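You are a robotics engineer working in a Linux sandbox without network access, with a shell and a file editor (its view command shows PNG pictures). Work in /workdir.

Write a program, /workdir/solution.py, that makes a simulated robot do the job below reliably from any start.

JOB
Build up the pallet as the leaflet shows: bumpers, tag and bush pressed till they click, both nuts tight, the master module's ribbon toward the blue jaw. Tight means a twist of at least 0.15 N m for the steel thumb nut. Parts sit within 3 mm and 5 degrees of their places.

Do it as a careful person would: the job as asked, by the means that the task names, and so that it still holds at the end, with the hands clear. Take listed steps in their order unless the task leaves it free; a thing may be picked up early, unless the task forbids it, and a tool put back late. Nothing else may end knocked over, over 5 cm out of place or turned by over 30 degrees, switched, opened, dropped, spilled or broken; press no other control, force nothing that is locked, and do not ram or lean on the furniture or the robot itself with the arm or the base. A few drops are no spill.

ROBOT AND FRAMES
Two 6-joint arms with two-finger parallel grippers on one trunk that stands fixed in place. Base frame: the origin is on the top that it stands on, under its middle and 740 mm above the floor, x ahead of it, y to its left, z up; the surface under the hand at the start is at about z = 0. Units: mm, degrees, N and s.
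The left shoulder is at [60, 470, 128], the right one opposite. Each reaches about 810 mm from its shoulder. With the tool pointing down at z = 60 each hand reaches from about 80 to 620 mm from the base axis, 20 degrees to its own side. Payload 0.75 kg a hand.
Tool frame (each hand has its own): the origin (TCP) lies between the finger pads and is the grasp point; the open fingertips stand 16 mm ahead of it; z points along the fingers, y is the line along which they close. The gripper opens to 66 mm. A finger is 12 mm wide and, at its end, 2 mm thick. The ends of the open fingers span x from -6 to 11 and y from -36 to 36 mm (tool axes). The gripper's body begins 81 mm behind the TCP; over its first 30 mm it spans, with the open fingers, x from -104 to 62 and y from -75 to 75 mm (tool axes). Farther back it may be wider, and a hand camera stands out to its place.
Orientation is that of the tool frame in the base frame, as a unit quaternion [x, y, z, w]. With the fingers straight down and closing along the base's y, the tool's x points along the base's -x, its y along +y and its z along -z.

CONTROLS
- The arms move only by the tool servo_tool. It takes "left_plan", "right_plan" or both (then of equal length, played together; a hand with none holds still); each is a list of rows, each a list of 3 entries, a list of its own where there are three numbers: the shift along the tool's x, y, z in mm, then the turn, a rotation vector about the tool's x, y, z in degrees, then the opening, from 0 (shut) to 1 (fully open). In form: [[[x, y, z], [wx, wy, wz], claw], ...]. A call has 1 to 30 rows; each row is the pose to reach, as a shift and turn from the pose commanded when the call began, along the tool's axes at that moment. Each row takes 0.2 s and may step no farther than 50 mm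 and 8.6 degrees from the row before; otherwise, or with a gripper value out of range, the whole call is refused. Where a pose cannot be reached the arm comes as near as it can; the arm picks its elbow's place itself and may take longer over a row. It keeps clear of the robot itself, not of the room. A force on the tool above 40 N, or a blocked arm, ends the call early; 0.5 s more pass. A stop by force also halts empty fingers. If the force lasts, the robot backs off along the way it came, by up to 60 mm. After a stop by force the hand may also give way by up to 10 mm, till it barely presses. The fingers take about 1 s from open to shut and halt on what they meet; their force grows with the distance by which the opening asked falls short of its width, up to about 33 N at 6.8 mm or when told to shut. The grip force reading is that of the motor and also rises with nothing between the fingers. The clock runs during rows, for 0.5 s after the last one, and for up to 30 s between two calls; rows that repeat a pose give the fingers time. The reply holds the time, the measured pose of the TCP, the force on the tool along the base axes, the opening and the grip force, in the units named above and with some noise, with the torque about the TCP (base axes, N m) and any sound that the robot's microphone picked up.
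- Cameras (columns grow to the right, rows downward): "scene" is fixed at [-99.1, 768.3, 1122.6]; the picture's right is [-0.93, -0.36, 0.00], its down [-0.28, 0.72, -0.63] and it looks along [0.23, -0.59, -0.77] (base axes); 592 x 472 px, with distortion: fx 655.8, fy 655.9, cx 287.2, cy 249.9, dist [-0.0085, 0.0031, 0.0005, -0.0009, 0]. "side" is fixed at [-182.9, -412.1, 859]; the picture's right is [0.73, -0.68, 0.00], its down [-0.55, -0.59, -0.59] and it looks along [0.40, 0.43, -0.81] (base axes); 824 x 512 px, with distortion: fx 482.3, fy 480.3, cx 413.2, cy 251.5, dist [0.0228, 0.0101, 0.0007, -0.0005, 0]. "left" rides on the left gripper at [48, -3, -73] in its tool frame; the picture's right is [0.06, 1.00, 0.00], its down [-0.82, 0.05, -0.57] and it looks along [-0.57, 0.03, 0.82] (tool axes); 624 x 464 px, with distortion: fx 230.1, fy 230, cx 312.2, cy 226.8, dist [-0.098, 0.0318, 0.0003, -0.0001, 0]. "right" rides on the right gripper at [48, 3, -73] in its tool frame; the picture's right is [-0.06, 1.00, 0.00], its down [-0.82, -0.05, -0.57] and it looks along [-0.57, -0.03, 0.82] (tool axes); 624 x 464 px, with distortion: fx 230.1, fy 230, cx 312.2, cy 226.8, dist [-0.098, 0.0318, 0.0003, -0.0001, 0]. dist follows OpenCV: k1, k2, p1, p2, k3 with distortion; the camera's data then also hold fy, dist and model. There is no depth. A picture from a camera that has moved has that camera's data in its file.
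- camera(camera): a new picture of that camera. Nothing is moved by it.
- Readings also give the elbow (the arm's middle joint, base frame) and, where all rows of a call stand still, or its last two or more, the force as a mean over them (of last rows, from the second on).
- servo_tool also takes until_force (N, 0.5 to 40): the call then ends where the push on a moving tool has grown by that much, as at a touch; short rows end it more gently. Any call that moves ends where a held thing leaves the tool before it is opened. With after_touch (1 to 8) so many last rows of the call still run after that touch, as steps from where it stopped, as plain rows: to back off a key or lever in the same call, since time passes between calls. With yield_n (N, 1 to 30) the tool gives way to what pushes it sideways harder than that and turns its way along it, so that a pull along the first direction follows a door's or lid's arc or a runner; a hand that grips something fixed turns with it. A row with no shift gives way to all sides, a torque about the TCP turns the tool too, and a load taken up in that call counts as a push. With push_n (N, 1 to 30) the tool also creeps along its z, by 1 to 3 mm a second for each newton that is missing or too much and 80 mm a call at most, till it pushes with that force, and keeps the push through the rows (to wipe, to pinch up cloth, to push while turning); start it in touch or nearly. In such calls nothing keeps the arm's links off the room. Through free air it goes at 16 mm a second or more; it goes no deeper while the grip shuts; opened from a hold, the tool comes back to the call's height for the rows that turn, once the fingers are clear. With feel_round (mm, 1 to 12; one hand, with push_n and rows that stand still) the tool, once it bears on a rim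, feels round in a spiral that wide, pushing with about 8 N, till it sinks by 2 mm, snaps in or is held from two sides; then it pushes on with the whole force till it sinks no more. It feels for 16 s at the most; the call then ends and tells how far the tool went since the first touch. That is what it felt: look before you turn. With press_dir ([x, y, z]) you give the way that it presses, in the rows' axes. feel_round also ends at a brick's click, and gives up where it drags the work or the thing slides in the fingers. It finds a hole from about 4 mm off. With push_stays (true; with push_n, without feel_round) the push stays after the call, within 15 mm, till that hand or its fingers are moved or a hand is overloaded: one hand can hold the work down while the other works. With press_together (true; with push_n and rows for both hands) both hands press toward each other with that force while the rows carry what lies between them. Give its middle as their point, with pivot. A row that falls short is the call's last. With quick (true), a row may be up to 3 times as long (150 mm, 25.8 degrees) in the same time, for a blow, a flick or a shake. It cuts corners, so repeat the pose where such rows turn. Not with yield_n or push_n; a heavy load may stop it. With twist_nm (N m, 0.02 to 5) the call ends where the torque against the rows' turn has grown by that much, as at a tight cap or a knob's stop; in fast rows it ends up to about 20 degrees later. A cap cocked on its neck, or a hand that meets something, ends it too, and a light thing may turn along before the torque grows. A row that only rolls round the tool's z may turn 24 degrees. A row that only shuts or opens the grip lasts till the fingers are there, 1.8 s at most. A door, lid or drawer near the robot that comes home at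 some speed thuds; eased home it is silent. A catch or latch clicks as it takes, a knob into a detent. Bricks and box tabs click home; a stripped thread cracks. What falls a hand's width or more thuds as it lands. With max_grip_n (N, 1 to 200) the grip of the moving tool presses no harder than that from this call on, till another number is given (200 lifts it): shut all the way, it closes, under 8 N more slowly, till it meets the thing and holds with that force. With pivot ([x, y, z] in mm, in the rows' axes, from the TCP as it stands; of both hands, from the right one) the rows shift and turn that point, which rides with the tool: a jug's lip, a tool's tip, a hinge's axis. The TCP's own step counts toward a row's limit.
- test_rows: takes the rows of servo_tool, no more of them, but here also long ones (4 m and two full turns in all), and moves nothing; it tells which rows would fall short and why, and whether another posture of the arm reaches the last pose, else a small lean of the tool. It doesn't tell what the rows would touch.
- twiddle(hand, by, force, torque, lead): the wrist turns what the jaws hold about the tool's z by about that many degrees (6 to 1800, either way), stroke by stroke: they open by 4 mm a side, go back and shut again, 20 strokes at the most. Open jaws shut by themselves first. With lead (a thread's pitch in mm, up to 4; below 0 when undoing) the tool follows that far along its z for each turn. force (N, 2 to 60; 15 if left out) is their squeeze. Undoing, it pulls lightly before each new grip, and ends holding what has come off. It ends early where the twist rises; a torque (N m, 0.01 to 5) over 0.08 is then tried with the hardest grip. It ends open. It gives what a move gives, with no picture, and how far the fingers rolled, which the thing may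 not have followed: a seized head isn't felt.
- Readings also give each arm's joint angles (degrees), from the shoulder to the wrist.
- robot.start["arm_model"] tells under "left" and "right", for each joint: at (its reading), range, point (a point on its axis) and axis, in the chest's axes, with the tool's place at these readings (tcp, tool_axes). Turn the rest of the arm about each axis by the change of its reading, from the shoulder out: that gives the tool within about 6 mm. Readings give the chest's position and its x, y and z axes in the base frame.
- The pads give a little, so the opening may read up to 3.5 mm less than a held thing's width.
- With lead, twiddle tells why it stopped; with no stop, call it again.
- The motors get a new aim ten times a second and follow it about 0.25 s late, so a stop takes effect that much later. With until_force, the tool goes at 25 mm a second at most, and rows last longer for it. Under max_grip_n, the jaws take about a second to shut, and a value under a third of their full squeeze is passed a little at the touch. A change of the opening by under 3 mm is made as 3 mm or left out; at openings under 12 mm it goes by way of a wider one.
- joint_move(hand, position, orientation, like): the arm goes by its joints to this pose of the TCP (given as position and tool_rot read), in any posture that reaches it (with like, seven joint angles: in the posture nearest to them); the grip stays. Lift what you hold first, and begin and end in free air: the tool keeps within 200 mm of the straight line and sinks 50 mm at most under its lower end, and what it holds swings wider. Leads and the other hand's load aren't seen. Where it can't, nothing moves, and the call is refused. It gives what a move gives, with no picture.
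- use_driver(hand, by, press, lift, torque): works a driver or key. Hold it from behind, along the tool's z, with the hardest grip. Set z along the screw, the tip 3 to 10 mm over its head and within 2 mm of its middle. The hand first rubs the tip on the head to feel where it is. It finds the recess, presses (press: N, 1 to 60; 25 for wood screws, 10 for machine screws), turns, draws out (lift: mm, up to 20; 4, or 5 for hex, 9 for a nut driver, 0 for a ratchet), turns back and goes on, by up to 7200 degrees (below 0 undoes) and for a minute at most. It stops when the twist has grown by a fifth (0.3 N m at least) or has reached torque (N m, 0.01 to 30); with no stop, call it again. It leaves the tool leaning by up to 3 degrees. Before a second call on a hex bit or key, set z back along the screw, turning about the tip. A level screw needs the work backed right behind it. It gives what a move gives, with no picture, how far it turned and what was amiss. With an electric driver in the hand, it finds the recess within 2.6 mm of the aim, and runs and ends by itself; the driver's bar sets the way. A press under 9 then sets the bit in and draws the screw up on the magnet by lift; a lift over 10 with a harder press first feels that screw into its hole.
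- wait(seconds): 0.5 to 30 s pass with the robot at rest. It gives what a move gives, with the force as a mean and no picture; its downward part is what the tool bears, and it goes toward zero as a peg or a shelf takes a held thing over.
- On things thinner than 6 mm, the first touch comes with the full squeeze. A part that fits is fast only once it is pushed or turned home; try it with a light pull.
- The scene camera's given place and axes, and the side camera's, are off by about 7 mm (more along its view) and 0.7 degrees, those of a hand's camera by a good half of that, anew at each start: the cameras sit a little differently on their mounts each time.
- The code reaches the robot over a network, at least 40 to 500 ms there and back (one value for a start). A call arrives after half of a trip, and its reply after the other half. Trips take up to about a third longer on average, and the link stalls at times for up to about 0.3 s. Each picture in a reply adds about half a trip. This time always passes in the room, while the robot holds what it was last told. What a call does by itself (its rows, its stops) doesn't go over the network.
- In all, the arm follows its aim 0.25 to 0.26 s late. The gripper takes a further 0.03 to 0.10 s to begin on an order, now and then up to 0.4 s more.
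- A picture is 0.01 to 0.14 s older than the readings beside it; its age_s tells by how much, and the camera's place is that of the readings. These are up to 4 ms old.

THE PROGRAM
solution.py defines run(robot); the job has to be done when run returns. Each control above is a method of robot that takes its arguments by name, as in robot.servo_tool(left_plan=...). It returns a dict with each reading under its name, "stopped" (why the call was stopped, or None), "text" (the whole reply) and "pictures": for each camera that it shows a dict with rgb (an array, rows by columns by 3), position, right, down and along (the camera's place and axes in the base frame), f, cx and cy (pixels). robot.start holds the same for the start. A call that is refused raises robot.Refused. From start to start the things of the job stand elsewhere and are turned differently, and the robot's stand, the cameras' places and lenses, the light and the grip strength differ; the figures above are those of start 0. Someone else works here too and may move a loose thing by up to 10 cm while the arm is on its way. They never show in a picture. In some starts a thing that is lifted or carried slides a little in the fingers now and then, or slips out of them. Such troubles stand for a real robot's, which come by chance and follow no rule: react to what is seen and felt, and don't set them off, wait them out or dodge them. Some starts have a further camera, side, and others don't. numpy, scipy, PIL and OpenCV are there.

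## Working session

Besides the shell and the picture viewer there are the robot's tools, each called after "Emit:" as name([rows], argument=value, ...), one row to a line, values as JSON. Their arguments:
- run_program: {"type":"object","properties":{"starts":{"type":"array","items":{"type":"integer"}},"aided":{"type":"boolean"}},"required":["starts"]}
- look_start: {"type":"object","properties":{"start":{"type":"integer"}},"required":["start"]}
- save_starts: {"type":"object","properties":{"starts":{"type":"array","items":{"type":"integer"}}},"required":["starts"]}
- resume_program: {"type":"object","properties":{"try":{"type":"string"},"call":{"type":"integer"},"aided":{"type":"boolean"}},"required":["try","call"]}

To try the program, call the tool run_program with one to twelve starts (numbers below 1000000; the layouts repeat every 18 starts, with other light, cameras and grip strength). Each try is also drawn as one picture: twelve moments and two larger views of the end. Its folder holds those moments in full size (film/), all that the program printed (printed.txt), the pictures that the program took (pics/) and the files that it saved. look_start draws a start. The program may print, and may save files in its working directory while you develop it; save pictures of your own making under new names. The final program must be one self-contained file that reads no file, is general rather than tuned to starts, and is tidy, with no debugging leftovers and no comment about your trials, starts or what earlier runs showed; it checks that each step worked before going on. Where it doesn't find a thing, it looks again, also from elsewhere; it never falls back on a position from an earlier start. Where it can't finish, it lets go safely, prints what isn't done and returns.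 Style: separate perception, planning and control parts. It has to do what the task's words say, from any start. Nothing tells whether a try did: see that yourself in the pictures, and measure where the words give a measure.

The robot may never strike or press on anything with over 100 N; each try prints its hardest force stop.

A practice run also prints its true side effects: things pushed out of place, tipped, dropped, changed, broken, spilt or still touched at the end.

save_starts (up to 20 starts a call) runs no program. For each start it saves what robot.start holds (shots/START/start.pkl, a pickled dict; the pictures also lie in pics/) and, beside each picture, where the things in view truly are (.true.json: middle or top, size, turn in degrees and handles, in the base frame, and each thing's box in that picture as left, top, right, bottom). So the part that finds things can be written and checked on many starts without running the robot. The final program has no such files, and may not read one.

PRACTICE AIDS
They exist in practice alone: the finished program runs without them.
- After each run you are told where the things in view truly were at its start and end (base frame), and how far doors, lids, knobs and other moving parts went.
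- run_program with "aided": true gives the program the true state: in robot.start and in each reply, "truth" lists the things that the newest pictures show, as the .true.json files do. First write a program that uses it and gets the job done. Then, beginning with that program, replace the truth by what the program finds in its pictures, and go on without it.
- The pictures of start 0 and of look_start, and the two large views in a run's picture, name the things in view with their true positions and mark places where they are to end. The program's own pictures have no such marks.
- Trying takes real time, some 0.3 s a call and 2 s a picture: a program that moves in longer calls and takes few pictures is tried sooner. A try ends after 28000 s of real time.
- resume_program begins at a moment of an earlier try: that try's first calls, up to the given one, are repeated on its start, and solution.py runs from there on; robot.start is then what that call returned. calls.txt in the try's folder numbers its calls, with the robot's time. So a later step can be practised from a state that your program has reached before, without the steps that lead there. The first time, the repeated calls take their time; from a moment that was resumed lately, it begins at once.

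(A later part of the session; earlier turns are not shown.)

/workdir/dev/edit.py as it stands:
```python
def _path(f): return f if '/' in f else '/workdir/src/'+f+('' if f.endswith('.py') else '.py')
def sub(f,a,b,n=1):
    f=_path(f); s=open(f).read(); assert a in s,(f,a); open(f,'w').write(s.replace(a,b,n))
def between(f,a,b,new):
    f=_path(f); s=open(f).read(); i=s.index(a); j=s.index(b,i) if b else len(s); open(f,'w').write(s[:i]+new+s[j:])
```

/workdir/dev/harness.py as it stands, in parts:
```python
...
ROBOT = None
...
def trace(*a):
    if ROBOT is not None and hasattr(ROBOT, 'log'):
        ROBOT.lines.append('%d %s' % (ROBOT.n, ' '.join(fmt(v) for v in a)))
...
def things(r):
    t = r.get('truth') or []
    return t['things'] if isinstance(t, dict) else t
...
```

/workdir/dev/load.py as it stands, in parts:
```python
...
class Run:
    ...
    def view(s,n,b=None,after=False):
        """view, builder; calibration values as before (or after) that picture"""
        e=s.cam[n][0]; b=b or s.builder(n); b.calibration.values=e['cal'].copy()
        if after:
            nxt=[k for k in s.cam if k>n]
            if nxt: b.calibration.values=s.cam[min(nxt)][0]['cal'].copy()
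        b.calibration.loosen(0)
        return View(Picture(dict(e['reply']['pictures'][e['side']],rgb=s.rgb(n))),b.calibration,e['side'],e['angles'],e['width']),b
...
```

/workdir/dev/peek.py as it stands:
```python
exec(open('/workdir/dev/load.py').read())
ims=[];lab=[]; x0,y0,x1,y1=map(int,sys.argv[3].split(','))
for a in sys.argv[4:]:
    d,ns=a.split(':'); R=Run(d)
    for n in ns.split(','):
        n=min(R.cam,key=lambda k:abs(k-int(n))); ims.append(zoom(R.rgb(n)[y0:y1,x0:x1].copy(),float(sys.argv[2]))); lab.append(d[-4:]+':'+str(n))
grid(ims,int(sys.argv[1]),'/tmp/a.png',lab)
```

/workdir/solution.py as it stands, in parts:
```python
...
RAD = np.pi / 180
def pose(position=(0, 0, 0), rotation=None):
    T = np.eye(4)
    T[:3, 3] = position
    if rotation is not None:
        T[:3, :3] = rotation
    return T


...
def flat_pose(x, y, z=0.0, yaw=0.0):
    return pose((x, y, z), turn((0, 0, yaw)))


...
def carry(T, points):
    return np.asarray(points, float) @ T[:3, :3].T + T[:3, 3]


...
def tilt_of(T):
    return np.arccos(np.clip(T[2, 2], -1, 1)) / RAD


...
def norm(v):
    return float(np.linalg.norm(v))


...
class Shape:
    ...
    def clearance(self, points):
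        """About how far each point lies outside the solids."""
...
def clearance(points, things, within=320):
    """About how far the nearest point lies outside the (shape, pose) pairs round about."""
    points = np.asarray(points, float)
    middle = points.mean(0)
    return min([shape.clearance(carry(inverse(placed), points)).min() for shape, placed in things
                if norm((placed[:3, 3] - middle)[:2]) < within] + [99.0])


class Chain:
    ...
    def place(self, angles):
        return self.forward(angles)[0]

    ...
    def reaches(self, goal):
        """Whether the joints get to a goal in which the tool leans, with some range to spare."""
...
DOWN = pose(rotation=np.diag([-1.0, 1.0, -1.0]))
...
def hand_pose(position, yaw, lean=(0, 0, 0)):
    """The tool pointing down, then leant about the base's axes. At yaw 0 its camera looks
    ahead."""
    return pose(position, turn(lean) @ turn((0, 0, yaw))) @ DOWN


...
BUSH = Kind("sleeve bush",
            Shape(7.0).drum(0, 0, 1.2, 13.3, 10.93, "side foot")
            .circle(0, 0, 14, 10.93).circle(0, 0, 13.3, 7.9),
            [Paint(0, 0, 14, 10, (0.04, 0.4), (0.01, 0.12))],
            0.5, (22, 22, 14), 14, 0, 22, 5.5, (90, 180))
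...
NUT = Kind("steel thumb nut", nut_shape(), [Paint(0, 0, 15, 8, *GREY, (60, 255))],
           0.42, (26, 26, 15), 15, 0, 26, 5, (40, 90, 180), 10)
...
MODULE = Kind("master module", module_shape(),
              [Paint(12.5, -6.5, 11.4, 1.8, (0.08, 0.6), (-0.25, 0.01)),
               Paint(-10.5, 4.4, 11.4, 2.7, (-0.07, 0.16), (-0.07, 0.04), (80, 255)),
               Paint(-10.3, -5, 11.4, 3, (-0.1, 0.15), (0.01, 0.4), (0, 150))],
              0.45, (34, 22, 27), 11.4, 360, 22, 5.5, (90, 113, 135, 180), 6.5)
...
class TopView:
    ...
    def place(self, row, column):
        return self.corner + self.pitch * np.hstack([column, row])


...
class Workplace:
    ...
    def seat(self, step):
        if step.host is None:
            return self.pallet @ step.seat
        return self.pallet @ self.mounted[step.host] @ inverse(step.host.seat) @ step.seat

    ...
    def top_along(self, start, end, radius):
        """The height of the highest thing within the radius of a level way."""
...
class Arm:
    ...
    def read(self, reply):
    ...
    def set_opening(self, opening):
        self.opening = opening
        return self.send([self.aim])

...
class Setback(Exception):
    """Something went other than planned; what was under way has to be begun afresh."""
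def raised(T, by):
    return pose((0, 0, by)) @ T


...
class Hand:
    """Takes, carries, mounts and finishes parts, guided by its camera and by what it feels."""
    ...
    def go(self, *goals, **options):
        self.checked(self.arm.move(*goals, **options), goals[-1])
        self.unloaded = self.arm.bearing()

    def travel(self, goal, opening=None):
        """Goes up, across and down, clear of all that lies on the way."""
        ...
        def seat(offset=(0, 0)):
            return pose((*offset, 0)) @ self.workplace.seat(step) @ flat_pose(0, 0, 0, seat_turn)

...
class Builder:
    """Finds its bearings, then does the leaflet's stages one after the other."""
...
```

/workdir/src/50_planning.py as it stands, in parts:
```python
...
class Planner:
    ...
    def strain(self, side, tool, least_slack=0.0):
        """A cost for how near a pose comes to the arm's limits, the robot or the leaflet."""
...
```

```bash
cd /workdir; cat > /tmp/e1.py <<'E'
exec(open('/workdir/dev/edit.py').read())
between('src/50_planning.py','        height = self.workplace.top_along(place, place, 80)','        side, views = min(','''        height = self.workplace.top_along(place, place, 110) + 58

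        def easiest(side, yaw):
            tools = [(back, flat_pose(*place[:2], height, yaw + flip) @ pose((-back, 0, 0)) @ DOWN)
                     for flip in (0, 180) for back in (20, 65, -15)]
            return min(((self.strain(side, tool) + 0.3 * abs(back - 20), tool)
                        for back, tool in tools), key=lambda view: view[0])

''')
E
python3 /tmp/e1.py
cat > dev/exp_way.py <<'E'

# full job, but parts of the listed kinds are let fall from a leaning hand somewhere along their way
_insert=Hand.insert; DROPPED=[]
def insert(self,step,seat_turn):
    kind=step.kind; rng=np.random.default_rng(int(abs(ROBOT.start['left_position'][0])*1000+abs(ROBOT.start['right_position'][1])*10)+len(DROPPED)+SEED)
    if DROPPED.count(kind)<DROP_KINDS.count(kind):
        DROPPED.append(kind); w=self.workplace; held=self.held; pl=BUILDER.planner; side=self.arm.side
        a0,a1=held.origin[:3,3],w.seat(step)[:3,3]
        for k in range(600):
            p=a0+(a1-a0)*rng.uniform(0.1,1.0); yaw=rng.uniform(-180,180); a=rng.choice([0,0,90,180,180,270]) if kind.period else rng.choice([0,180])
            lean=rng.uniform(15,50); h=w.top_along(a0,a1,55)+18+rng.uniform(0,8)
            T=hand_pose((p[0],p[1],h+16),yaw,lean*np.array([-np.sin((yaw+a)*RAD),np.cos((yaw+a)*RAD),0]))
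            body=carry(T,pl.BODY)
            if pl.strain(side,T,25)<15 and body[:,2].min()>30 and clearance(body,w.things())>15 and self.arm.chain.reaches(T): break
        else: return _insert(self,step,seat_turn)
        self.travel(T); self.arm.set_opening(66); trace('DROP',kind.name,p,lean,h,a)
        self.go(raised(self.arm.tool,30),opening=66); self.held=None
        raise Setback('DROPPED '+kind.name)
    _insert(self,step,seat_turn)
Hand.insert=insert
_examine=Builder.examine
def examine(self,kind,place):
    r=_examine(self,kind,place); c=[t for t in ROBOT.truth if t['name']==kind.name and norm(np.array(t['centre'][:2])-place[:2])<25]
    p=self.workplace.loose[-1] if r else None
    trace('EXAMINED',kind.name,place,r and round(tilt_of(p.pose)),'truth',[(t['centre'],t['tilt']) for t in c]); return r
Builder.examine=examine
_build=Builder.build
def build(self):
    global BUILDER; BUILDER=self; _build(self)
Builder.build=build
DROP_KINDS=[BUSH,NUT,NUT,MODULE]; SEED=0
E
cat dev/build.sh; dev/build.sh dev/harness.py dev/exp_way.py; python3 -m py_compile solution.py
```

```text
#!/bin/bash
# build.sh main_file : solution.py = sources + given main
cd /workdir; cat src/[0-8]*.py $@ > solution.py; python3 -c "import ast;ast.parse(open('solution.py').read())"
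```

Emit:
run_program(starts=[133,134,135,136,137,138], aided=true)

```text
start 133: the program ran to its end; ended at 1602 s after 979 calls; force stops 0; side effects: none; picture: runs/047_start133/film.png
truly, at the start (base frame, mm): switch target middle [243.0, -143.0, 10.0], turned -3.0 degrees; spacer pillar middle [311.0, 384.0, 14.0], turned -90.0 degrees; spacer pillar middle [235.0, -308.0, 14.0], turned -93.0 degrees; nest plate middle [374.0, 314.0, 13.0], turned -90.0 degrees; nest insert middle [309.0, -161.0, 11.0], turned -93.0 degrees; jaw block middle [306.0, -231.0, 15.0], turned -93.0 degrees; master module middle [303.0, -298.0, 18.0], turned 87.0 degrees; lens sleeve middle [311.0, 254.0, 16.0], turned -90.0 degrees; corner bumper middle [246.0, 384.0, 11.0], turned -90.0 degrees; corner bumper middle [170.0, -304.0, 11.0], turned -93.0 degrees; corner bumper middle [246.0, 326.0, 11.0], turned -90.0 degrees; corner bumper middle [173.0, -246.0, 11.0], turned -93.0 degrees; steel thumb nut middle [311.0, 324.0, 12.0], turned -90.0 degrees; steel thumb nut middle [238.0, -248.0, 12.0], turned -93.0 degrees; data tag middle [246.0, 264.0, 11.0], turned -90.0 degrees; sleeve bush middle [176.0, -184.0, 11.0], turned -93.0 degrees
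truly, at the end (base frame, mm): switch target middle [213.0, 29.0, 20.0], turned -91.0 degrees; spacer pillar middle [272.0, 111.0, 24.0], turned -91.0 degrees; spacer pillar middle [270.0, -5.0, 24.0], turned -93.0 degrees; nest plate middle [271.0, 53.0, 42.0], turned -91.0 degrees; nest insert middle [272.0, 65.0, 49.0], turned -91.0 degrees; jaw block middle [271.0, 33.0, 52.0], turned -91.0 degrees; master module middle [272.0, 65.0, 66.0], turned -91.0 degrees; lens sleeve middle [329.0, 52.0, 29.0], turned -91.0 degrees; corner bumper middle [338.0, 118.0, 21.0], turned -91.0 degrees; corner bumper middle [336.0, -14.0, 21.0], turned -123.0 degrees; corner bumper middle [206.0, 121.0, 21.0], turned -121.0 degrees; corner bumper middle [204.0, -11.0, 21.0], turned -80.0 degrees; steel thumb nut middle [272.0, 111.0, 49.0], turned -174.0 degrees; steel thumb nut middle [270.0, -5.0, 49.0], turned 53.0 degrees; data tag middle [214.0, 80.0, 21.0], turned -107.0 degrees; sleeve bush middle [329.0, 52.0, 21.0], turned -139.0 degrees
Trying again: DROPPED sleeve bush
Trying again: DROPPED steel thumb nut
Trying again: DROPPED steel thumb nut
Trying again: DROPPED master module
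The pallet is built up.

start 134: the program ran to its end; ended at 2029 s after 1044 calls; force stops 0; side effects: none; picture: runs/047_start134/film.png
truly, at the start (base frame, mm): switch target middle [195.0, -124.0, 10.0], turned 23.0 degrees; spacer pillar middle [268.0, 474.0, 14.0], turned -91.0 degrees; spacer pillar middle [260.0, -275.0, 14.0], turned -67.0 degrees; nest plate middle [330.0, 403.0, 13.0], turned -91.0 degrees; nest insert middle [262.0, -111.0, 11.0], turned -67.0 degrees; jaw block middle [290.0, -175.0, 15.0], turned -67.0 degrees; master module middle [316.0, -237.0, 18.0], turned 113.0 degrees; lens sleeve middle [266.0, 344.0, 16.0], turned -91.0 degrees; corner bumper middle [203.0, 475.0, 11.0], turned -91.0 degrees; corner bumper middle [200.0, -301.0, 11.0], turned -67.0 degrees; corner bumper middle [202.0, 417.0, 11.0], turned -91.0 degrees; corner bumper middle [177.0, -248.0, 11.0], turned -67.0 degrees; steel thumb nut middle [267.0, 414.0, 12.0], turned -91.0 degrees; steel thumb nut middle [236.0, -220.0, 12.0], turned -67.0 degrees; data tag middle [201.0, 355.0, 11.0], turned -91.0 degrees; sleeve bush middle [153.0, -191.0, 11.0], turned -67.0 degrees
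truly, at the end (base frame, mm): switch target middle [214.0, 77.0, 20.0], turned 90.0 degrees; spacer pillar middle [272.0, 160.0, 24.0], turned -91.0 degrees; spacer pillar middle [272.0, 45.0, 24.0], turned -67.0 degrees; nest plate middle [272.0, 102.0, 42.0], turned -90.0 degrees; nest insert middle [273.0, 114.0, 49.0], turned -90.0 degrees; jaw block middle [273.0, 83.0, 52.0], turned -90.0 degrees; master module middle [273.0, 114.0, 66.0], turned -90.0 degrees; lens sleeve middle [330.0, 102.0, 29.0], turned -91.0 degrees; corner bumper middle [338.0, 169.0, 21.0], turned -31.0 degrees; corner bumper middle [206.0, 37.0, 21.0], turned -36.0 degrees; corner bumper middle [338.0, 37.0, 21.0], turned -106.0 degrees; corner bumper middle [206.0, 169.0, 21.0], turned 38.0 degrees; steel thumb nut middle [272.0, 161.0, 49.0], turned 151.0 degrees; steel thumb nut middle [272.0, 45.0, 49.0], turned -90.0 degrees; data tag middle [214.0, 129.0, 21.0], turned 149.0 degrees; sleeve bush middle [330.0, 103.0, 21.0], turned -61.0 degrees
Trying again: DROPPED sleeve bush
Trying again: DROPPED steel thumb nut
Trying again: DROPPED steel thumb nut
Trying again: DROPPED master module
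The pallet is built up.

start 135: the program ran to its end; ended at 1645 s after 925 calls; force stops 0; side effects: none; picture: runs/047_start135/film.png
truly, at the start (base frame, mm): switch target middle [279.0, -217.0, 10.0], turned 2.0 degrees; spacer pillar middle [298.0, 333.0, 14.0], turned -110.0 degrees; spacer pillar middle [285.0, -382.0, 14.0], turned -88.0 degrees; nest plate middle [333.0, 246.0, 13.0], turned -110.0 degrees; nest insert middle [347.0, -229.0, 11.0], turned -88.0 degrees; jaw block middle [349.0, -299.0, 15.0], turned -88.0 degrees; master module middle [351.0, -366.0, 18.0], turned 92.0 degrees; lens sleeve middle [253.0, 211.0, 16.0], turned -110.0 degrees; corner bumper middle [236.0, 355.0, 11.0], turned -110.0 degrees; corner bumper middle [220.0, -384.0, 11.0], turned -88.0 degrees; corner bumper middle [217.0, 301.0, 11.0], turned -110.0 degrees; corner bumper middle [218.0, -326.0, 11.0], turned -88.0 degrees; steel thumb nut middle [277.0, 277.0, 12.0], turned -110.0 degrees; steel thumb nut middle [283.0, -322.0, 12.0], turned -88.0 degrees; data tag middle [195.0, 243.0, 11.0], turned -110.0 degrees; sleeve bush middle [216.0, -264.0, 11.0], turned -88.0 degrees
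truly, at the end (base frame, mm): switch target middle [213.0, -25.0, 20.0], turned 89.0 degrees; spacer pillar middle [271.0, -57.0, 24.0], turned -159.0 degrees; nest plate middle [272.0, 1.0, 42.0], turned -90.0 degrees; nest insert middle [272.0, 13.0, 49.0], turned -90.0 degrees; jaw block middle [272.0, -18.0, 52.0], turned -90.0 degrees; master module middle [272.0, 13.0, 66.0], turned -90.0 degrees; lens sleeve middle [329.0, 1.0, 29.0], turned -110.0 degrees; corner bumper middle [338.0, 67.0, 21.0], turned -110.0 degrees; corner bumper middle [337.0, -65.0, 21.0], turned -134.0 degrees; corner bumper middle [206.0, 68.0, 21.0], turned -126.0 degrees; corner bumper middle [205.0, -64.0, 21.0], turned -58.0 degrees; steel thumb nut middle [272.0, 59.0, 49.0], turned -87.0 degrees; steel thumb nut middle [271.0, -57.0, 49.0], turned -12.0 degrees; data tag middle [214.0, 28.0, 21.0], turned -110.0 degrees; sleeve bush middle [329.0, 1.0, 21.0], turned 146.0 degrees; grey kit tray middle [287.0, -297.0, 4.0], turned -88.0 degrees
Trying again: DROPPED sleeve bush
Trying again: the spacer pillar isn't where it was seen
Trying again: DROPPED steel thumb nut
Trying again: DROPPED steel thumb nut
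Trying again: the right arm fell short of its goal
Trying again: DROPPED master module
The pallet is built up.

start 136: the program ran to its end; ended at 1346 s after 784 calls; force stops 0; side effects: none; picture: runs/047_start136/film.png
truly, at the start (base frame, mm): switch target middle [271.0, -140.0, 10.0], turned -11.0 degrees; spacer pillar middle [278.0, 423.0, 14.0], turned -97.0 degrees; spacer pillar middle [238.0, -302.0, 14.0], turned -101.0 degrees; nest plate middle [332.0, 346.0, 13.0], turned -97.0 degrees; nest insert middle [333.0, -168.0, 11.0], turned -101.0 degrees; jaw block middle [320.0, -237.0, 15.0], turned -101.0 degrees; master module middle [306.0, -302.0, 18.0], turned 79.0 degrees; lens sleeve middle [262.0, 294.0, 16.0], turned -97.0 degrees; corner bumper middle [214.0, 431.0, 11.0], turned -97.0 degrees; corner bumper middle [174.0, -289.0, 11.0], turned -101.0 degrees; corner bumper middle [207.0, 373.0, 11.0], turned -97.0 degrees; corner bumper middle [186.0, -232.0, 11.0], turned -101.0 degrees; steel thumb nut middle [271.0, 363.0, 12.0], turned -97.0 degrees; steel thumb nut middle [250.0, -243.0, 12.0], turned -101.0 degrees; data tag middle [199.0, 312.0, 11.0], turned -97.0 degrees; sleeve bush middle [198.0, -171.0, 11.0], turned -101.0 degrees
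truly, at the end (base frame, mm): switch target middle [164.0, 30.0, 20.0], turned -92.0 degrees; spacer pillar middle [220.0, -4.0, 24.0], turned -99.0 degrees; spacer pillar middle [225.0, 112.0, 24.0], turned -119.0 degrees; nest plate middle [222.0, 54.0, 42.0], turned -92.0 degrees; nest insert middle [333.0, -165.0, 11.0], turned -102.0 degrees; jaw block middle [318.0, -233.0, 15.0], turned -102.0 degrees; master module middle [304.0, -299.0, 18.0], turned 78.0 degrees; lens sleeve middle [262.0, 294.0, 16.0], turned -97.0 degrees; corner bumper middle [291.0, 117.0, 21.0], turned -83.0 degrees; corner bumper middle [154.0, -9.0, 21.0], turned -104.0 degrees; corner bumper middle [159.0, 122.0, 21.0], turned 35.0 degrees; corner bumper middle [286.0, -15.0, 21.0], turned -103.0 degrees; steel thumb nut middle [225.0, 112.0, 49.0], turned -128.0 degrees; steel thumb nut middle [220.0, -4.0, 49.0], turned -89.0 degrees; data tag middle [165.0, 82.0, 21.0], turned -114.0 degrees; sleeve bush middle [280.0, 52.0, 21.0], turned 180.0 degrees
Trying again: the corner bumper isn't where it was seen
Trying again: DROPPED sleeve bush
Trying again: the nest plate isn't where it was seen
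Trying again: DROPPED steel thumb nut
Trying again: DROPPED steel thumb nut
Trying again: the steel thumb nut isn't where it was seen
Trying again: the steel thumb nut at (-58, 0) isn't tight
Trying again: the steel thumb nut at (-58, 0) isn't tight
Trying again: the steel thumb nut at (-58, 0) isn't tight
Trying again: the steel thumb nut at (-58, 0) isn't tight
Trying again: the steel thumb nut at (-58, 0) isn't tight
Trying again: the steel thumb nut at (-58, 0) isn't tight
Trying again: the steel thumb nut at (-58, 0) isn't tight
Trying again: the steel thumb nut at (-58, 0) isn't tight
Trying again: the steel thumb nut at (-58, 0) isn't tight
Trying again: the steel thumb nut at (-58, 0) isn't tight
Trying again: the steel thumb nut at (-58, 0) isn't tight
Giving up: too many setbacks
Not done: steel thumb nut at (-58, 0), nest insert at (-11.75, 0), jaw block at (19.25, 0), master module at (-11.75, 0), lens sleeve at (0, 58)

start 137: the program ran to its end; ended at 623 s after 378 calls; force stops 0; side effects: pl bush on the floor; picture: runs/047_start137/film.png
truly, at the start (base frame, mm): switch target middle [259.0, -93.0, 10.0], turned 17.0 degrees; spacer pillar middle [328.0, 468.0, 14.0], turned -95.0 degrees; spacer pillar middle [307.0, -251.0, 14.0], turned -73.0 degrees; nest plate middle [385.0, 393.0, 13.0], turned -95.0 degrees; nest insert middle [328.0, -88.0, 11.0], turned -73.0 degrees; jaw block middle [348.0, -155.0, 15.0], turned -73.0 degrees; master module middle [368.0, -219.0, 18.0], turned 107.0 degrees; lens sleeve middle [317.0, 338.0, 16.0], turned -95.0 degrees; corner bumper middle [263.0, 473.0, 11.0], turned -95.0 degrees; corner bumper middle [245.0, -270.0, 11.0], turned -73.0 degrees; corner bumper middle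 [258.0, 415.0, 11.0], turned -95.0 degrees; corner bumper middle [228.0, -214.0, 11.0], turned -73.0 degrees; steel thumb nut middle [323.0, 408.0, 12.0], turned -95.0 degrees; steel thumb nut middle [290.0, -193.0, 12.0], turned -73.0 degrees; data tag middle [253.0, 354.0, 11.0], turned -95.0 degrees; sleeve bush middle [210.0, -155.0, 11.0], turned -73.0 degrees
truly, at the end (base frame, mm): switch target middle [217.0, 75.0, 20.0], turned 90.0 degrees; spacer pillar middle [328.0, 468.0, 14.0], turned -95.0 degrees; spacer pillar middle [307.0, -251.0, 14.0], turned -73.0 degrees; nest plate middle [385.0, 393.0, 13.0], turned -95.0 degrees; nest insert middle [328.0, -88.0, 11.0], turned -73.0 degrees; jaw block middle [348.0, -155.0, 15.0], turned -73.0 degrees; master module middle [368.0, -219.0, 18.0], turned 107.0 degrees; lens sleeve middle [317.0, 338.0, 16.0], turned -95.0 degrees; corner bumper middle [209.0, 167.0, 21.0], turned -96.0 degrees; corner bumper middle [209.0, 35.0, 21.0], turned -44.0 degrees; corner bumper middle [341.0, 34.0, 21.0], turned -94.0 degrees; corner bumper middle [341.0, 166.0, 21.0], turned -44.0 degrees; steel thumb nut middle [323.0, 408.0, 12.0], turned -95.0 degrees; steel thumb nut middle [290.0, -193.0, 12.0], turned -73.0 degrees; data tag middle [217.0, 127.0, 21.0], turned -126.0 degrees; sleeve bush middle [-1129.0, -991.0, -729.0], turned -6.0 degrees
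Trying again: DROPPED sleeve bush
Giving up: a sleeve bush is missing
Not done: sleeve bush at (0, 58), spacer pillar at (-58, 0), spacer pillar at (58, 0), nest plate at (0, 0), steel thumb nut at (-58, 0), steel thumb nut at (58, 0), nest insert at (-11.75, 0), jaw block at (19.25, 0), master module at (-11.75, 0), lens sleeve at (0, 58)

start 138: the program ran to its end; ended at 1410 s after 771 calls; force stops 0; side effects: none; picture: runs/047_start138/film.png
truly, at the start (base frame, mm): switch target middle [312.0, -215.0, 10.0], turned -28.0 degrees; spacer pillar middle [243.0, 369.0, 14.0], turned -85.0 degrees; spacer pillar middle [235.0, -361.0, 14.0], turned -118.0 degrees; nest plate middle [312.0, 305.0, 13.0], turned -85.0 degrees; nest insert middle [364.0, -259.0, 11.0], turned -118.0 degrees; jaw block middle [332.0, -321.0, 15.0], turned -118.0 degrees; master module middle [301.0, -381.0, 18.0], turned 62.0 degrees; lens sleeve middle [254.0, 240.0, 16.0], turned -85.0 degrees; corner bumper middle [179.0, 364.0, 11.0], turned -85.0 degrees; corner bumper middle [178.0, -331.0, 11.0], turned -118.0 degrees; corner bumper middle [183.0, 306.0, 11.0], turned -85.0 degrees; corner bumper middle [205.0, -280.0, 11.0], turned -118.0 degrees; steel thumb nut middle [248.0, 309.0, 12.0], turned -85.0 degrees; steel thumb nut middle [263.0, -308.0, 12.0], turned -118.0 degrees; data tag middle [189.0, 244.0, 11.0], turned -85.0 degrees; sleeve bush middle [233.0, -225.0, 11.0], turned -118.0 degrees
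truly, at the end (base frame, mm): switch target middle [216.0, -22.0, 20.0], turned -89.0 degrees; spacer pillar middle [272.0, 63.0, 24.0], turned -83.0 degrees; spacer pillar middle [275.0, -53.0, 24.0], turned -115.0 degrees; nest plate middle [273.0, 5.0, 42.0], turned -88.0 degrees; nest insert middle [364.0, -259.0, 11.0], turned -118.0 degrees; jaw block middle [332.0, -321.0, 15.0], turned -118.0 degrees; master module middle [301.0, -381.0, 18.0], turned 62.0 degrees; lens sleeve middle [254.0, 240.0, 16.0], turned -85.0 degrees; corner bumper middle [205.0, 69.0, 21.0], turned 111.0 degrees; corner bumper middle [341.0, -59.0, 21.0], turned 170.0 degrees; corner bumper middle [337.0, 73.0, 21.0], turned -87.0 degrees; corner bumper middle [209.0, -63.0, 21.0], turned -100.0 degrees; steel thumb nut middle [272.0, 63.0, 49.0], turned -129.0 degrees; steel thumb nut middle [203.0, -278.0, 17.0], turned 90.0 degrees; data tag middle [214.0, 30.0, 21.0], turned -84.0 degrees; sleeve bush middle [331.0, 6.0, 21.0], turned 37.0 degrees
Trying again: DROPPED sleeve bush
Trying again: DROPPED steel thumb nut
Trying again: DROPPED steel thumb nut
Trying again: the right arm fell short of its goal
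Trying again: the right arm fell short of its goal
Trying again: the left arm fell short of its goal
Trying again: the left arm fell short of its goal
Giving up: too many setbacks
Not done: steel thumb nut at (58, 0), nest insert at (-11.75, 0), jaw block at (19.25, 0), master module at (-11.75, 0), lens sleeve at (0, 58)
```

```bash
cd /workdir; for s in 136 138; do echo "=== $s"; grep -E "DROP |EXAMINED|=====|PRINT|REPLY" runs/047_start$s/trace.txt | grep -A60 "DROP steel" | cut -c1-230 | grep -v DROPPED | head -50; done; echo; for s in 133 134 135; do grep -E "DROP |EXAMINED|REPLY" runs/047_start$s/trace.txt | cut -c1-200; done
```

```text
=== 136
503 DROP steel thumb nut [242.0 -128.3 21.5] 38.93 75.89 180
512 EXAMINED steel thumb nut [251.2 -132.8 3.0] 0 truth (((247.00 -137.00 12.00) 0))
512 ===== left steel thumb nut at (58, 0) [276.2 379.7 5.4] 14.00
524 DROP steel thumb nut [239.7 94.3 31.1] 47.98 72.93 0
547 EXAMINED steel thumb nut [209.0 120.1 42.0] False truth 
553 EXAMINED steel thumb nut [250.2 118.6 42.0] 42 truth (((250.00 115.00 52.00) 43))
553 ===== right steel thumb nut at (58, 0) [250.7 -131.7 3.7] 15.99
576 ===== left finish steel thumb nut at (58, 0)
636 REPLY servo_tool {'stopped': 'stopped in row 20 (left hand): the torque grew by the amount asked; the commanded pose is now the measured one'}
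655 ===== left (relay [275.1 428.2]) [251.2 119.8 46.8] 8.92
658 PRINT Trying again: the steel thumb nut isn't where it was seen
660 ===== left steel thumb nut at (-58, 0) [312.4 176.6 1.0] 14.59
684 ===== left finish steel thumb nut at (-58, 0)
690 PRINT Trying again: the steel thumb nut at (-58, 0) isn't tight
690 ===== left finish steel thumb nut at (-58, 0)
696 PRINT Trying again: the steel thumb nut at (-58, 0) isn't tight
696 ===== left finish steel thumb nut at (-58, 0)
705 PRINT Trying again: the steel thumb nut at (-58, 0) isn't tight
705 ===== left finish steel thumb nut at (-58, 0)
714 PRINT Trying again: the steel thumb nut at (-58, 0) isn't tight
714 ===== left finish steel thumb nut at (-58, 0)
724 PRINT Trying again: the steel thumb nut at (-58, 0) isn't tight
724 ===== left finish steel thumb nut at (-58, 0)
731 PRINT Trying again: the steel thumb nut at (-58, 0) isn't tight
731 ===== left finish steel thumb nut at (-58, 0)
740 PRINT Trying again: the steel thumb nut at (-58, 0) isn't tight
740 ===== left finish steel thumb nut at (-58, 0)
749 PRINT Trying again: the steel thumb nut at (-58, 0) isn't tight
749 ===== left finish steel thumb nut at (-58, 0)
759 PRINT Trying again: the steel thumb nut at (-58, 0) isn't tight
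759 ===== left finish steel thumb nut at (-58, 0)
773 PRINT Trying again: the steel thumb nut at (-58, 0) isn't tight
773 ===== left finish steel thumb nut at (-58, 0)
783 PRINT Trying again: the steel thumb nut at (-58, 0) isn't tight
783 PRINT Giving up: too many setbacks
784 PRINT Not done: steel thumb nut at (-58, 0), nest insert at (-11.75, 0), jaw block at (19.25, 0), master module at (-11.75, 0), lens sleeve at (0, 58)
=== 138
398 DROP steel thumb nut [272.3 -104.2 34.3] 43.96 72.67 180
410 EXAMINED steel thumb nut [176.6 -141.5 3.0] 180 truth (((174.00 -145.00 8.00) 180))
410 ===== left steel thumb nut at (-58, 0) [243.2 309.3 5.7] 14.06
422 DROP steel thumb nut [260.1 174.5 24.0] 40.67 72.98 180
431 EXAMINED steel thumb nut [307.3 204.3 3.0] 180 truth (((312.00 202.00 12.00) 180))
431 ===== right (relay [235.7 -367.3]) [174.7 -144.7 2.2] 105.60
446 REPLY servo_tool {'right hand out of reach, approached as far as the arm can': "row 4 (row 4: the arm would meet the robot's body; short by 6.0 mm and 0.0 degrees)"}
446 PRINT Trying again: the right arm fell short of its goal
470 EXAMINED steel thumb nut [171.9 -143.9 3.0] 180 truth (((174.00 -145.00 8.00) 180))
470 ===== right (relay [229.5 -356.4]) [175.0 -144.3 2.7] 105.70
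485 REPLY servo_tool {'right hand out of reach, approached as far as the arm can': "row 1 (row 1: the arm would meet the robot's body; short by 3.0 mm and 1.0 degrees)"}
485 PRINT Trying again: the right arm fell short of its goal
511 EXAMINED steel thumb nut [172.5 -143.3 3.0] 180 truth (((174.00 -144.00 8.00) 180))
511 ===== right (relay [197.3 -278.8]) [175.1 -143.6 2.5] 105.71
541 EXAMINED steel thumb nut [204.9 -277.3 3.0] 89 truth (((203.00 -278.00 17.00) 90))
541 ===== left (relay [231.1 367.7]) [307.5 205.1 4.3] 105.77
555 REPLY servo_tool {'left hand out of reach, approached as far as the arm can': "row 3 (row 3: the arm would meet the robot's body; short by 10.0 mm and 0.0 degrees)"}
555 PRINT Trying again: the left arm fell short of its goal
576 EXAMINED steel thumb nut [306.9 204.2 3.0] 179 truth (((311.00 201.00 12.00) 180))
576 ===== left (relay [237.4 378.6]) [307.2 204.4 5.1] 105.74
592 REPLY servo_tool {'left hand out of reach, approached as far as the arm can': "row 3 (row 3: the arm would meet the robot's body; short by 7.0 mm and 1.0 degrees)"}
592 PRINT Trying again: the left arm fell short of its goal
615 EXAMINED steel thumb nut [307.1 203.6 3.0] 180 truth (((311.00 201.00 12.00) 180))
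615 ===== left (relay [243.7 318.6]) [307.4 203.4 3.9] 105.82
648 EXAMINED steel thumb nut [246.0 314.4 3.0] 90 truth (((250.00 312.00 17.00) 90))
648 ===== left (relay [241.8 311.4]) [245.7 314.1 9.0] 23.21
681 EXAMINED steel thumb nut [241.1 313.4 3.0] 1 truth (((246.00 311.00 12.00) 0))
681 ===== left steel thumb nut at (-58, 0) [240.4 313.3 3.9] 13.52
706 ===== left finish steel thumb nut at (-58, 0)
759 REPLY servo_tool {'stopped': 'stopped in row 17 (left hand): the torque grew by the amount asked; the commanded pose is now the measured one'}
770 PRINT Giving up: too many setbacks
771 PRINT Not done: steel thumb nut at (58, 0), nest insert at (-11.75, 0), jaw block at (19.25, 0), master module at (-11.75, 0), lens sleeve at (0, 58)

241 DROP sleeve bush [262.8 56.2 8.5] 23.49 75.53 0
250 EXAMINED sleeve bush [272.6 70.2 14.0] 0 truth (((278.00 69.00 21.00) 0))
429 DROP steel thumb nut [270.5 109.3 41.9] 46.22 76.44 180
440 EXAMINED steel thumb nut [289.1 119.0 42.0] 1 truth (((294.00 118.00 50.00) 0))
452 DROP steel thumb nut [238.5 -219.7 7.7] 17.97 71.85 0
462 EXAMINED steel thumb nut [281.3 -209.4 3.0] 179 truth (((287.00 -210.00 12.00) 180))
556 REPLY servo_tool {'stopped': 'stopped in row 17 (left hand): the torque grew by the amount asked; the commanded pose is now the measured one'}
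603 EXAMINED steel thumb nut [205.8 -308.2 3.0] 93 truth (((210.00 -309.00 17.00) 90))
635 EXAMINED steel thumb nut [231.8 -311.5 3.0] 1 truth (((235.00 -312.00 12.00) 0))
718 REPLY servo_tool {'stopped': 'stopped in row 21 (left hand): the torque grew by the amount asked; the commanded pose is now the measured one'}
830 DROP master module [235.8 32.2 37.2] 38.86 84.69 90
842 EXAMINED master module [284.4 -46.4 3.0] 90 truth (((288.00 -47.00 11.00) 90))
874 EXAMINED master module [242.0 -308.5 3.0] 94 truth (((244.00 -308.00 15.00) 90))
904 EXAMINED master module [300.1 -301.0 3.0] 1 truth (((303.00 -300.00 18.00) 0))
276 DROP sleeve bush [327.4 93.8 13.4] 31.22 74.81 180
285 EXAMINED sleeve bush [335.1 100.6 14.0] 2 truth (((332.00 100.00 23.00) 7))
472 DROP steel thumb nut [276.8 220.6 32.0] 40.29 74.06 180
481 EXAMINED steel thumb nut [288.6 219.8 3.0] 1 truth (((287.00 219.00 8.00) 0))
495 DROP steel thumb nut [284.8 194.8 16.1] 26.81 70.06 0
504 EXAMINED steel thumb nut [244.8 252.0 3.0] 37 truth (((242.00 255.00 10.00) 32))
575 REPLY servo_tool {'stopped': 'stopped in row 23 (left hand): the torque grew by the amount asked; the commanded pose is now the measured one'}
621 EXAMINED steel thumb nut [270.5 476.8 3.0] 0 truth (((268.00 476.00 12.00) 0))
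701 REPLY servo_tool {'stopped': 'stopped in row 21 (left hand): the torque grew by the amount asked; the commanded pose is now the measured one'}
862 DROP master module [250.3 102.1 40.8] 44.30 86.00 270
219 DROP sleeve bush [327.3 -9.6 13.5] 21.13 68.06 0
229 EXAMINED sleeve bush [327.8 2.2 14.0] 1 truth (((327.00 -1.00 25.00) 10))
437 DROP steel thumb nut [283.2 -200.7 20.7] 27.17 73.73 180
476 EXAMINED steel thumb nut [310.3 -156.5 3.0] 146 truth (((307.00 -165.00 13.00) 145))
488 DROP steel thumb nut [275.0 136.4 28.7] 24.66 76.64 0
495 EXAMINED steel thumb nut [427.3 140.1 3.0] 1 truth (((432.00 135.00 8.00) 0))
570 REPLY servo_tool {'stopped': 'stopped in row 17 (left hand): the torque grew by the amount asked; the commanded pose is now the measured one'}
616 EXAMINED steel thumb nut [215.8 -308.8 3.0] 180 truth (((211.00 -310.00 12.00) 180))
623 REPLY servo_tool {'right hand out of reach, approached as far as the arm can': "row 3 (row 3: the arm would meet the robot's body; short by 6.0 mm and 0.0 degrees)"}
653 EXAMINED steel thumb nut [285.4 -388.3 3.0] 89 truth (((277.00 -390.00 17.00) 90))
684 EXAMINED steel thumb nut [224.5 -324.8 3.0] 2 truth (((218.00 -326.00 12.00) 0))
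752 REPLY servo_tool {'stopped': 'stopped in row 21 (right hand): the torque grew by the amount asked; the commanded pose is now the measured one'}
831 DROP master module [342.0 -291.4 14.3] 39.37 82.65 90
842 EXAMINED master module [246.1 -287.5 3.0] 91 truth (((241.00 -288.00 15.00) 90))
872 EXAMINED master module [220.2 -324.5 3.0] 2 truth (((214.00 -325.00 18.00) 0))
```

```bash
cd /workdir; awk '$1>=653 && $1<=706' runs/047_start136/trace.txt | cut -c1-200; OMP_NUM_THREADS=1 python3 dev/peek.py 3 1.6 170,60,430,260 047_start136:553,657,663,684,687,693
```

```text
655 at seat ((0.51 97 [-0.1 -0.0 0.5 1.0 1.3 -0.0]) (0.46 106 [3.7 1.3 6.2 7.6 -4.4 0.0]))
655 TRUTH [-4.6 -1.7] (42.00 57.00) 0 -89.00
655 STATE
655 ===== left (relay [275.1 428.2]) [251.2 119.8 46.8] 8.92
658 again steel thumb nut 0.14 91 [-11.1 6.5 5.1 0.1 -0.1 -0.1]
658 PRINT Trying again: the steel thumb nut isn't where it was seen
658 STATE
660 found ((mb nut 0.64))
660 STATE
660 ===== left steel thumb nut at (-58, 0) [312.4 176.6 1.0] 14.59
663 again steel thumb nut 0.65 81 [2.6 0.6 -0.8 0.5 0.3 0.0]
665 again steel thumb nut 0.57 114 [-0.1 0.1 -1.4 0.1 -0.1 -0.0]
666   low [-0.9 0.6 2.8 -0.0] 0.00 -2.33 
667   low [-1.2 0.5 -0.5 -0.1] 0.33 -3.11 
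668 closed 24.80 [-0.5 1.0 0.7 -0.1 -0.5 0.1]
671 held (0.50 0.49) 123 [-0.4 -0.1 -0.9 0.0 0.3 0.0]
674 still 0.45 0.50
674   low [-0.9 -1.1 7.3 -0.0] -0.00 -3.34 
675   low [-0.8 -1.1 5.2 -0.1] -0.36 -2.91 
676   low [-0.2 0.4 2.7 -0.1] -0.69 -2.92 
677   low [-0.0 0.5 2.3 -0.1] 8.65 -0.83 
678   low [0.1 0.4 2.3 -0.2] 8.93 -1.65 
679   low [0.3 -0.8 1.6 0.1] -0.13 -3.35 
680   low [0.1 -0.7 0.1 0.2] 0.58 -2.67 
680 seated mb nut [0.1 -0.7 0.1]
681 rolled [-1.1 0.1 -1.0]
684 at seat ((0.35 97 [0.9 -1.5 1.9 1.7 0.4 0.0]) (0.37 104 [2.7 -4.2 4.6 -5.0 -4.2 -0.0]))
684 TRUTH [-4.3 -2.3] (42.00 57.00) 180 -149.00
684 STATE
684 ===== left finish steel thumb nut at (-58, 0)
687   centre [0.1 0.4 0.1]
690 PRINT Trying again: the steel thumb nut at (-58, 0) isn't tight
690 STATE
690 ===== left finish steel thumb nut at (-58, 0)
693   centre [0.3 0.9 0.0]
696 PRINT Trying again: the steel thumb nut at (-58, 0) isn't tight
696 STATE
696 ===== left finish steel thumb nut at (-58, 0)
699   centre [-1.7 1.2 -0.1]
700   centre [-0.6 2.2 -3.6]
701   centre [0.9 -0.6 -1.1]
702   centre [0.5 -0.6 -0.9]
705 PRINT Trying again: the steel thumb nut at (-58, 0) isn't tight
705 STATE
705 ===== left finish steel thumb nut at (-58, 0)
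```

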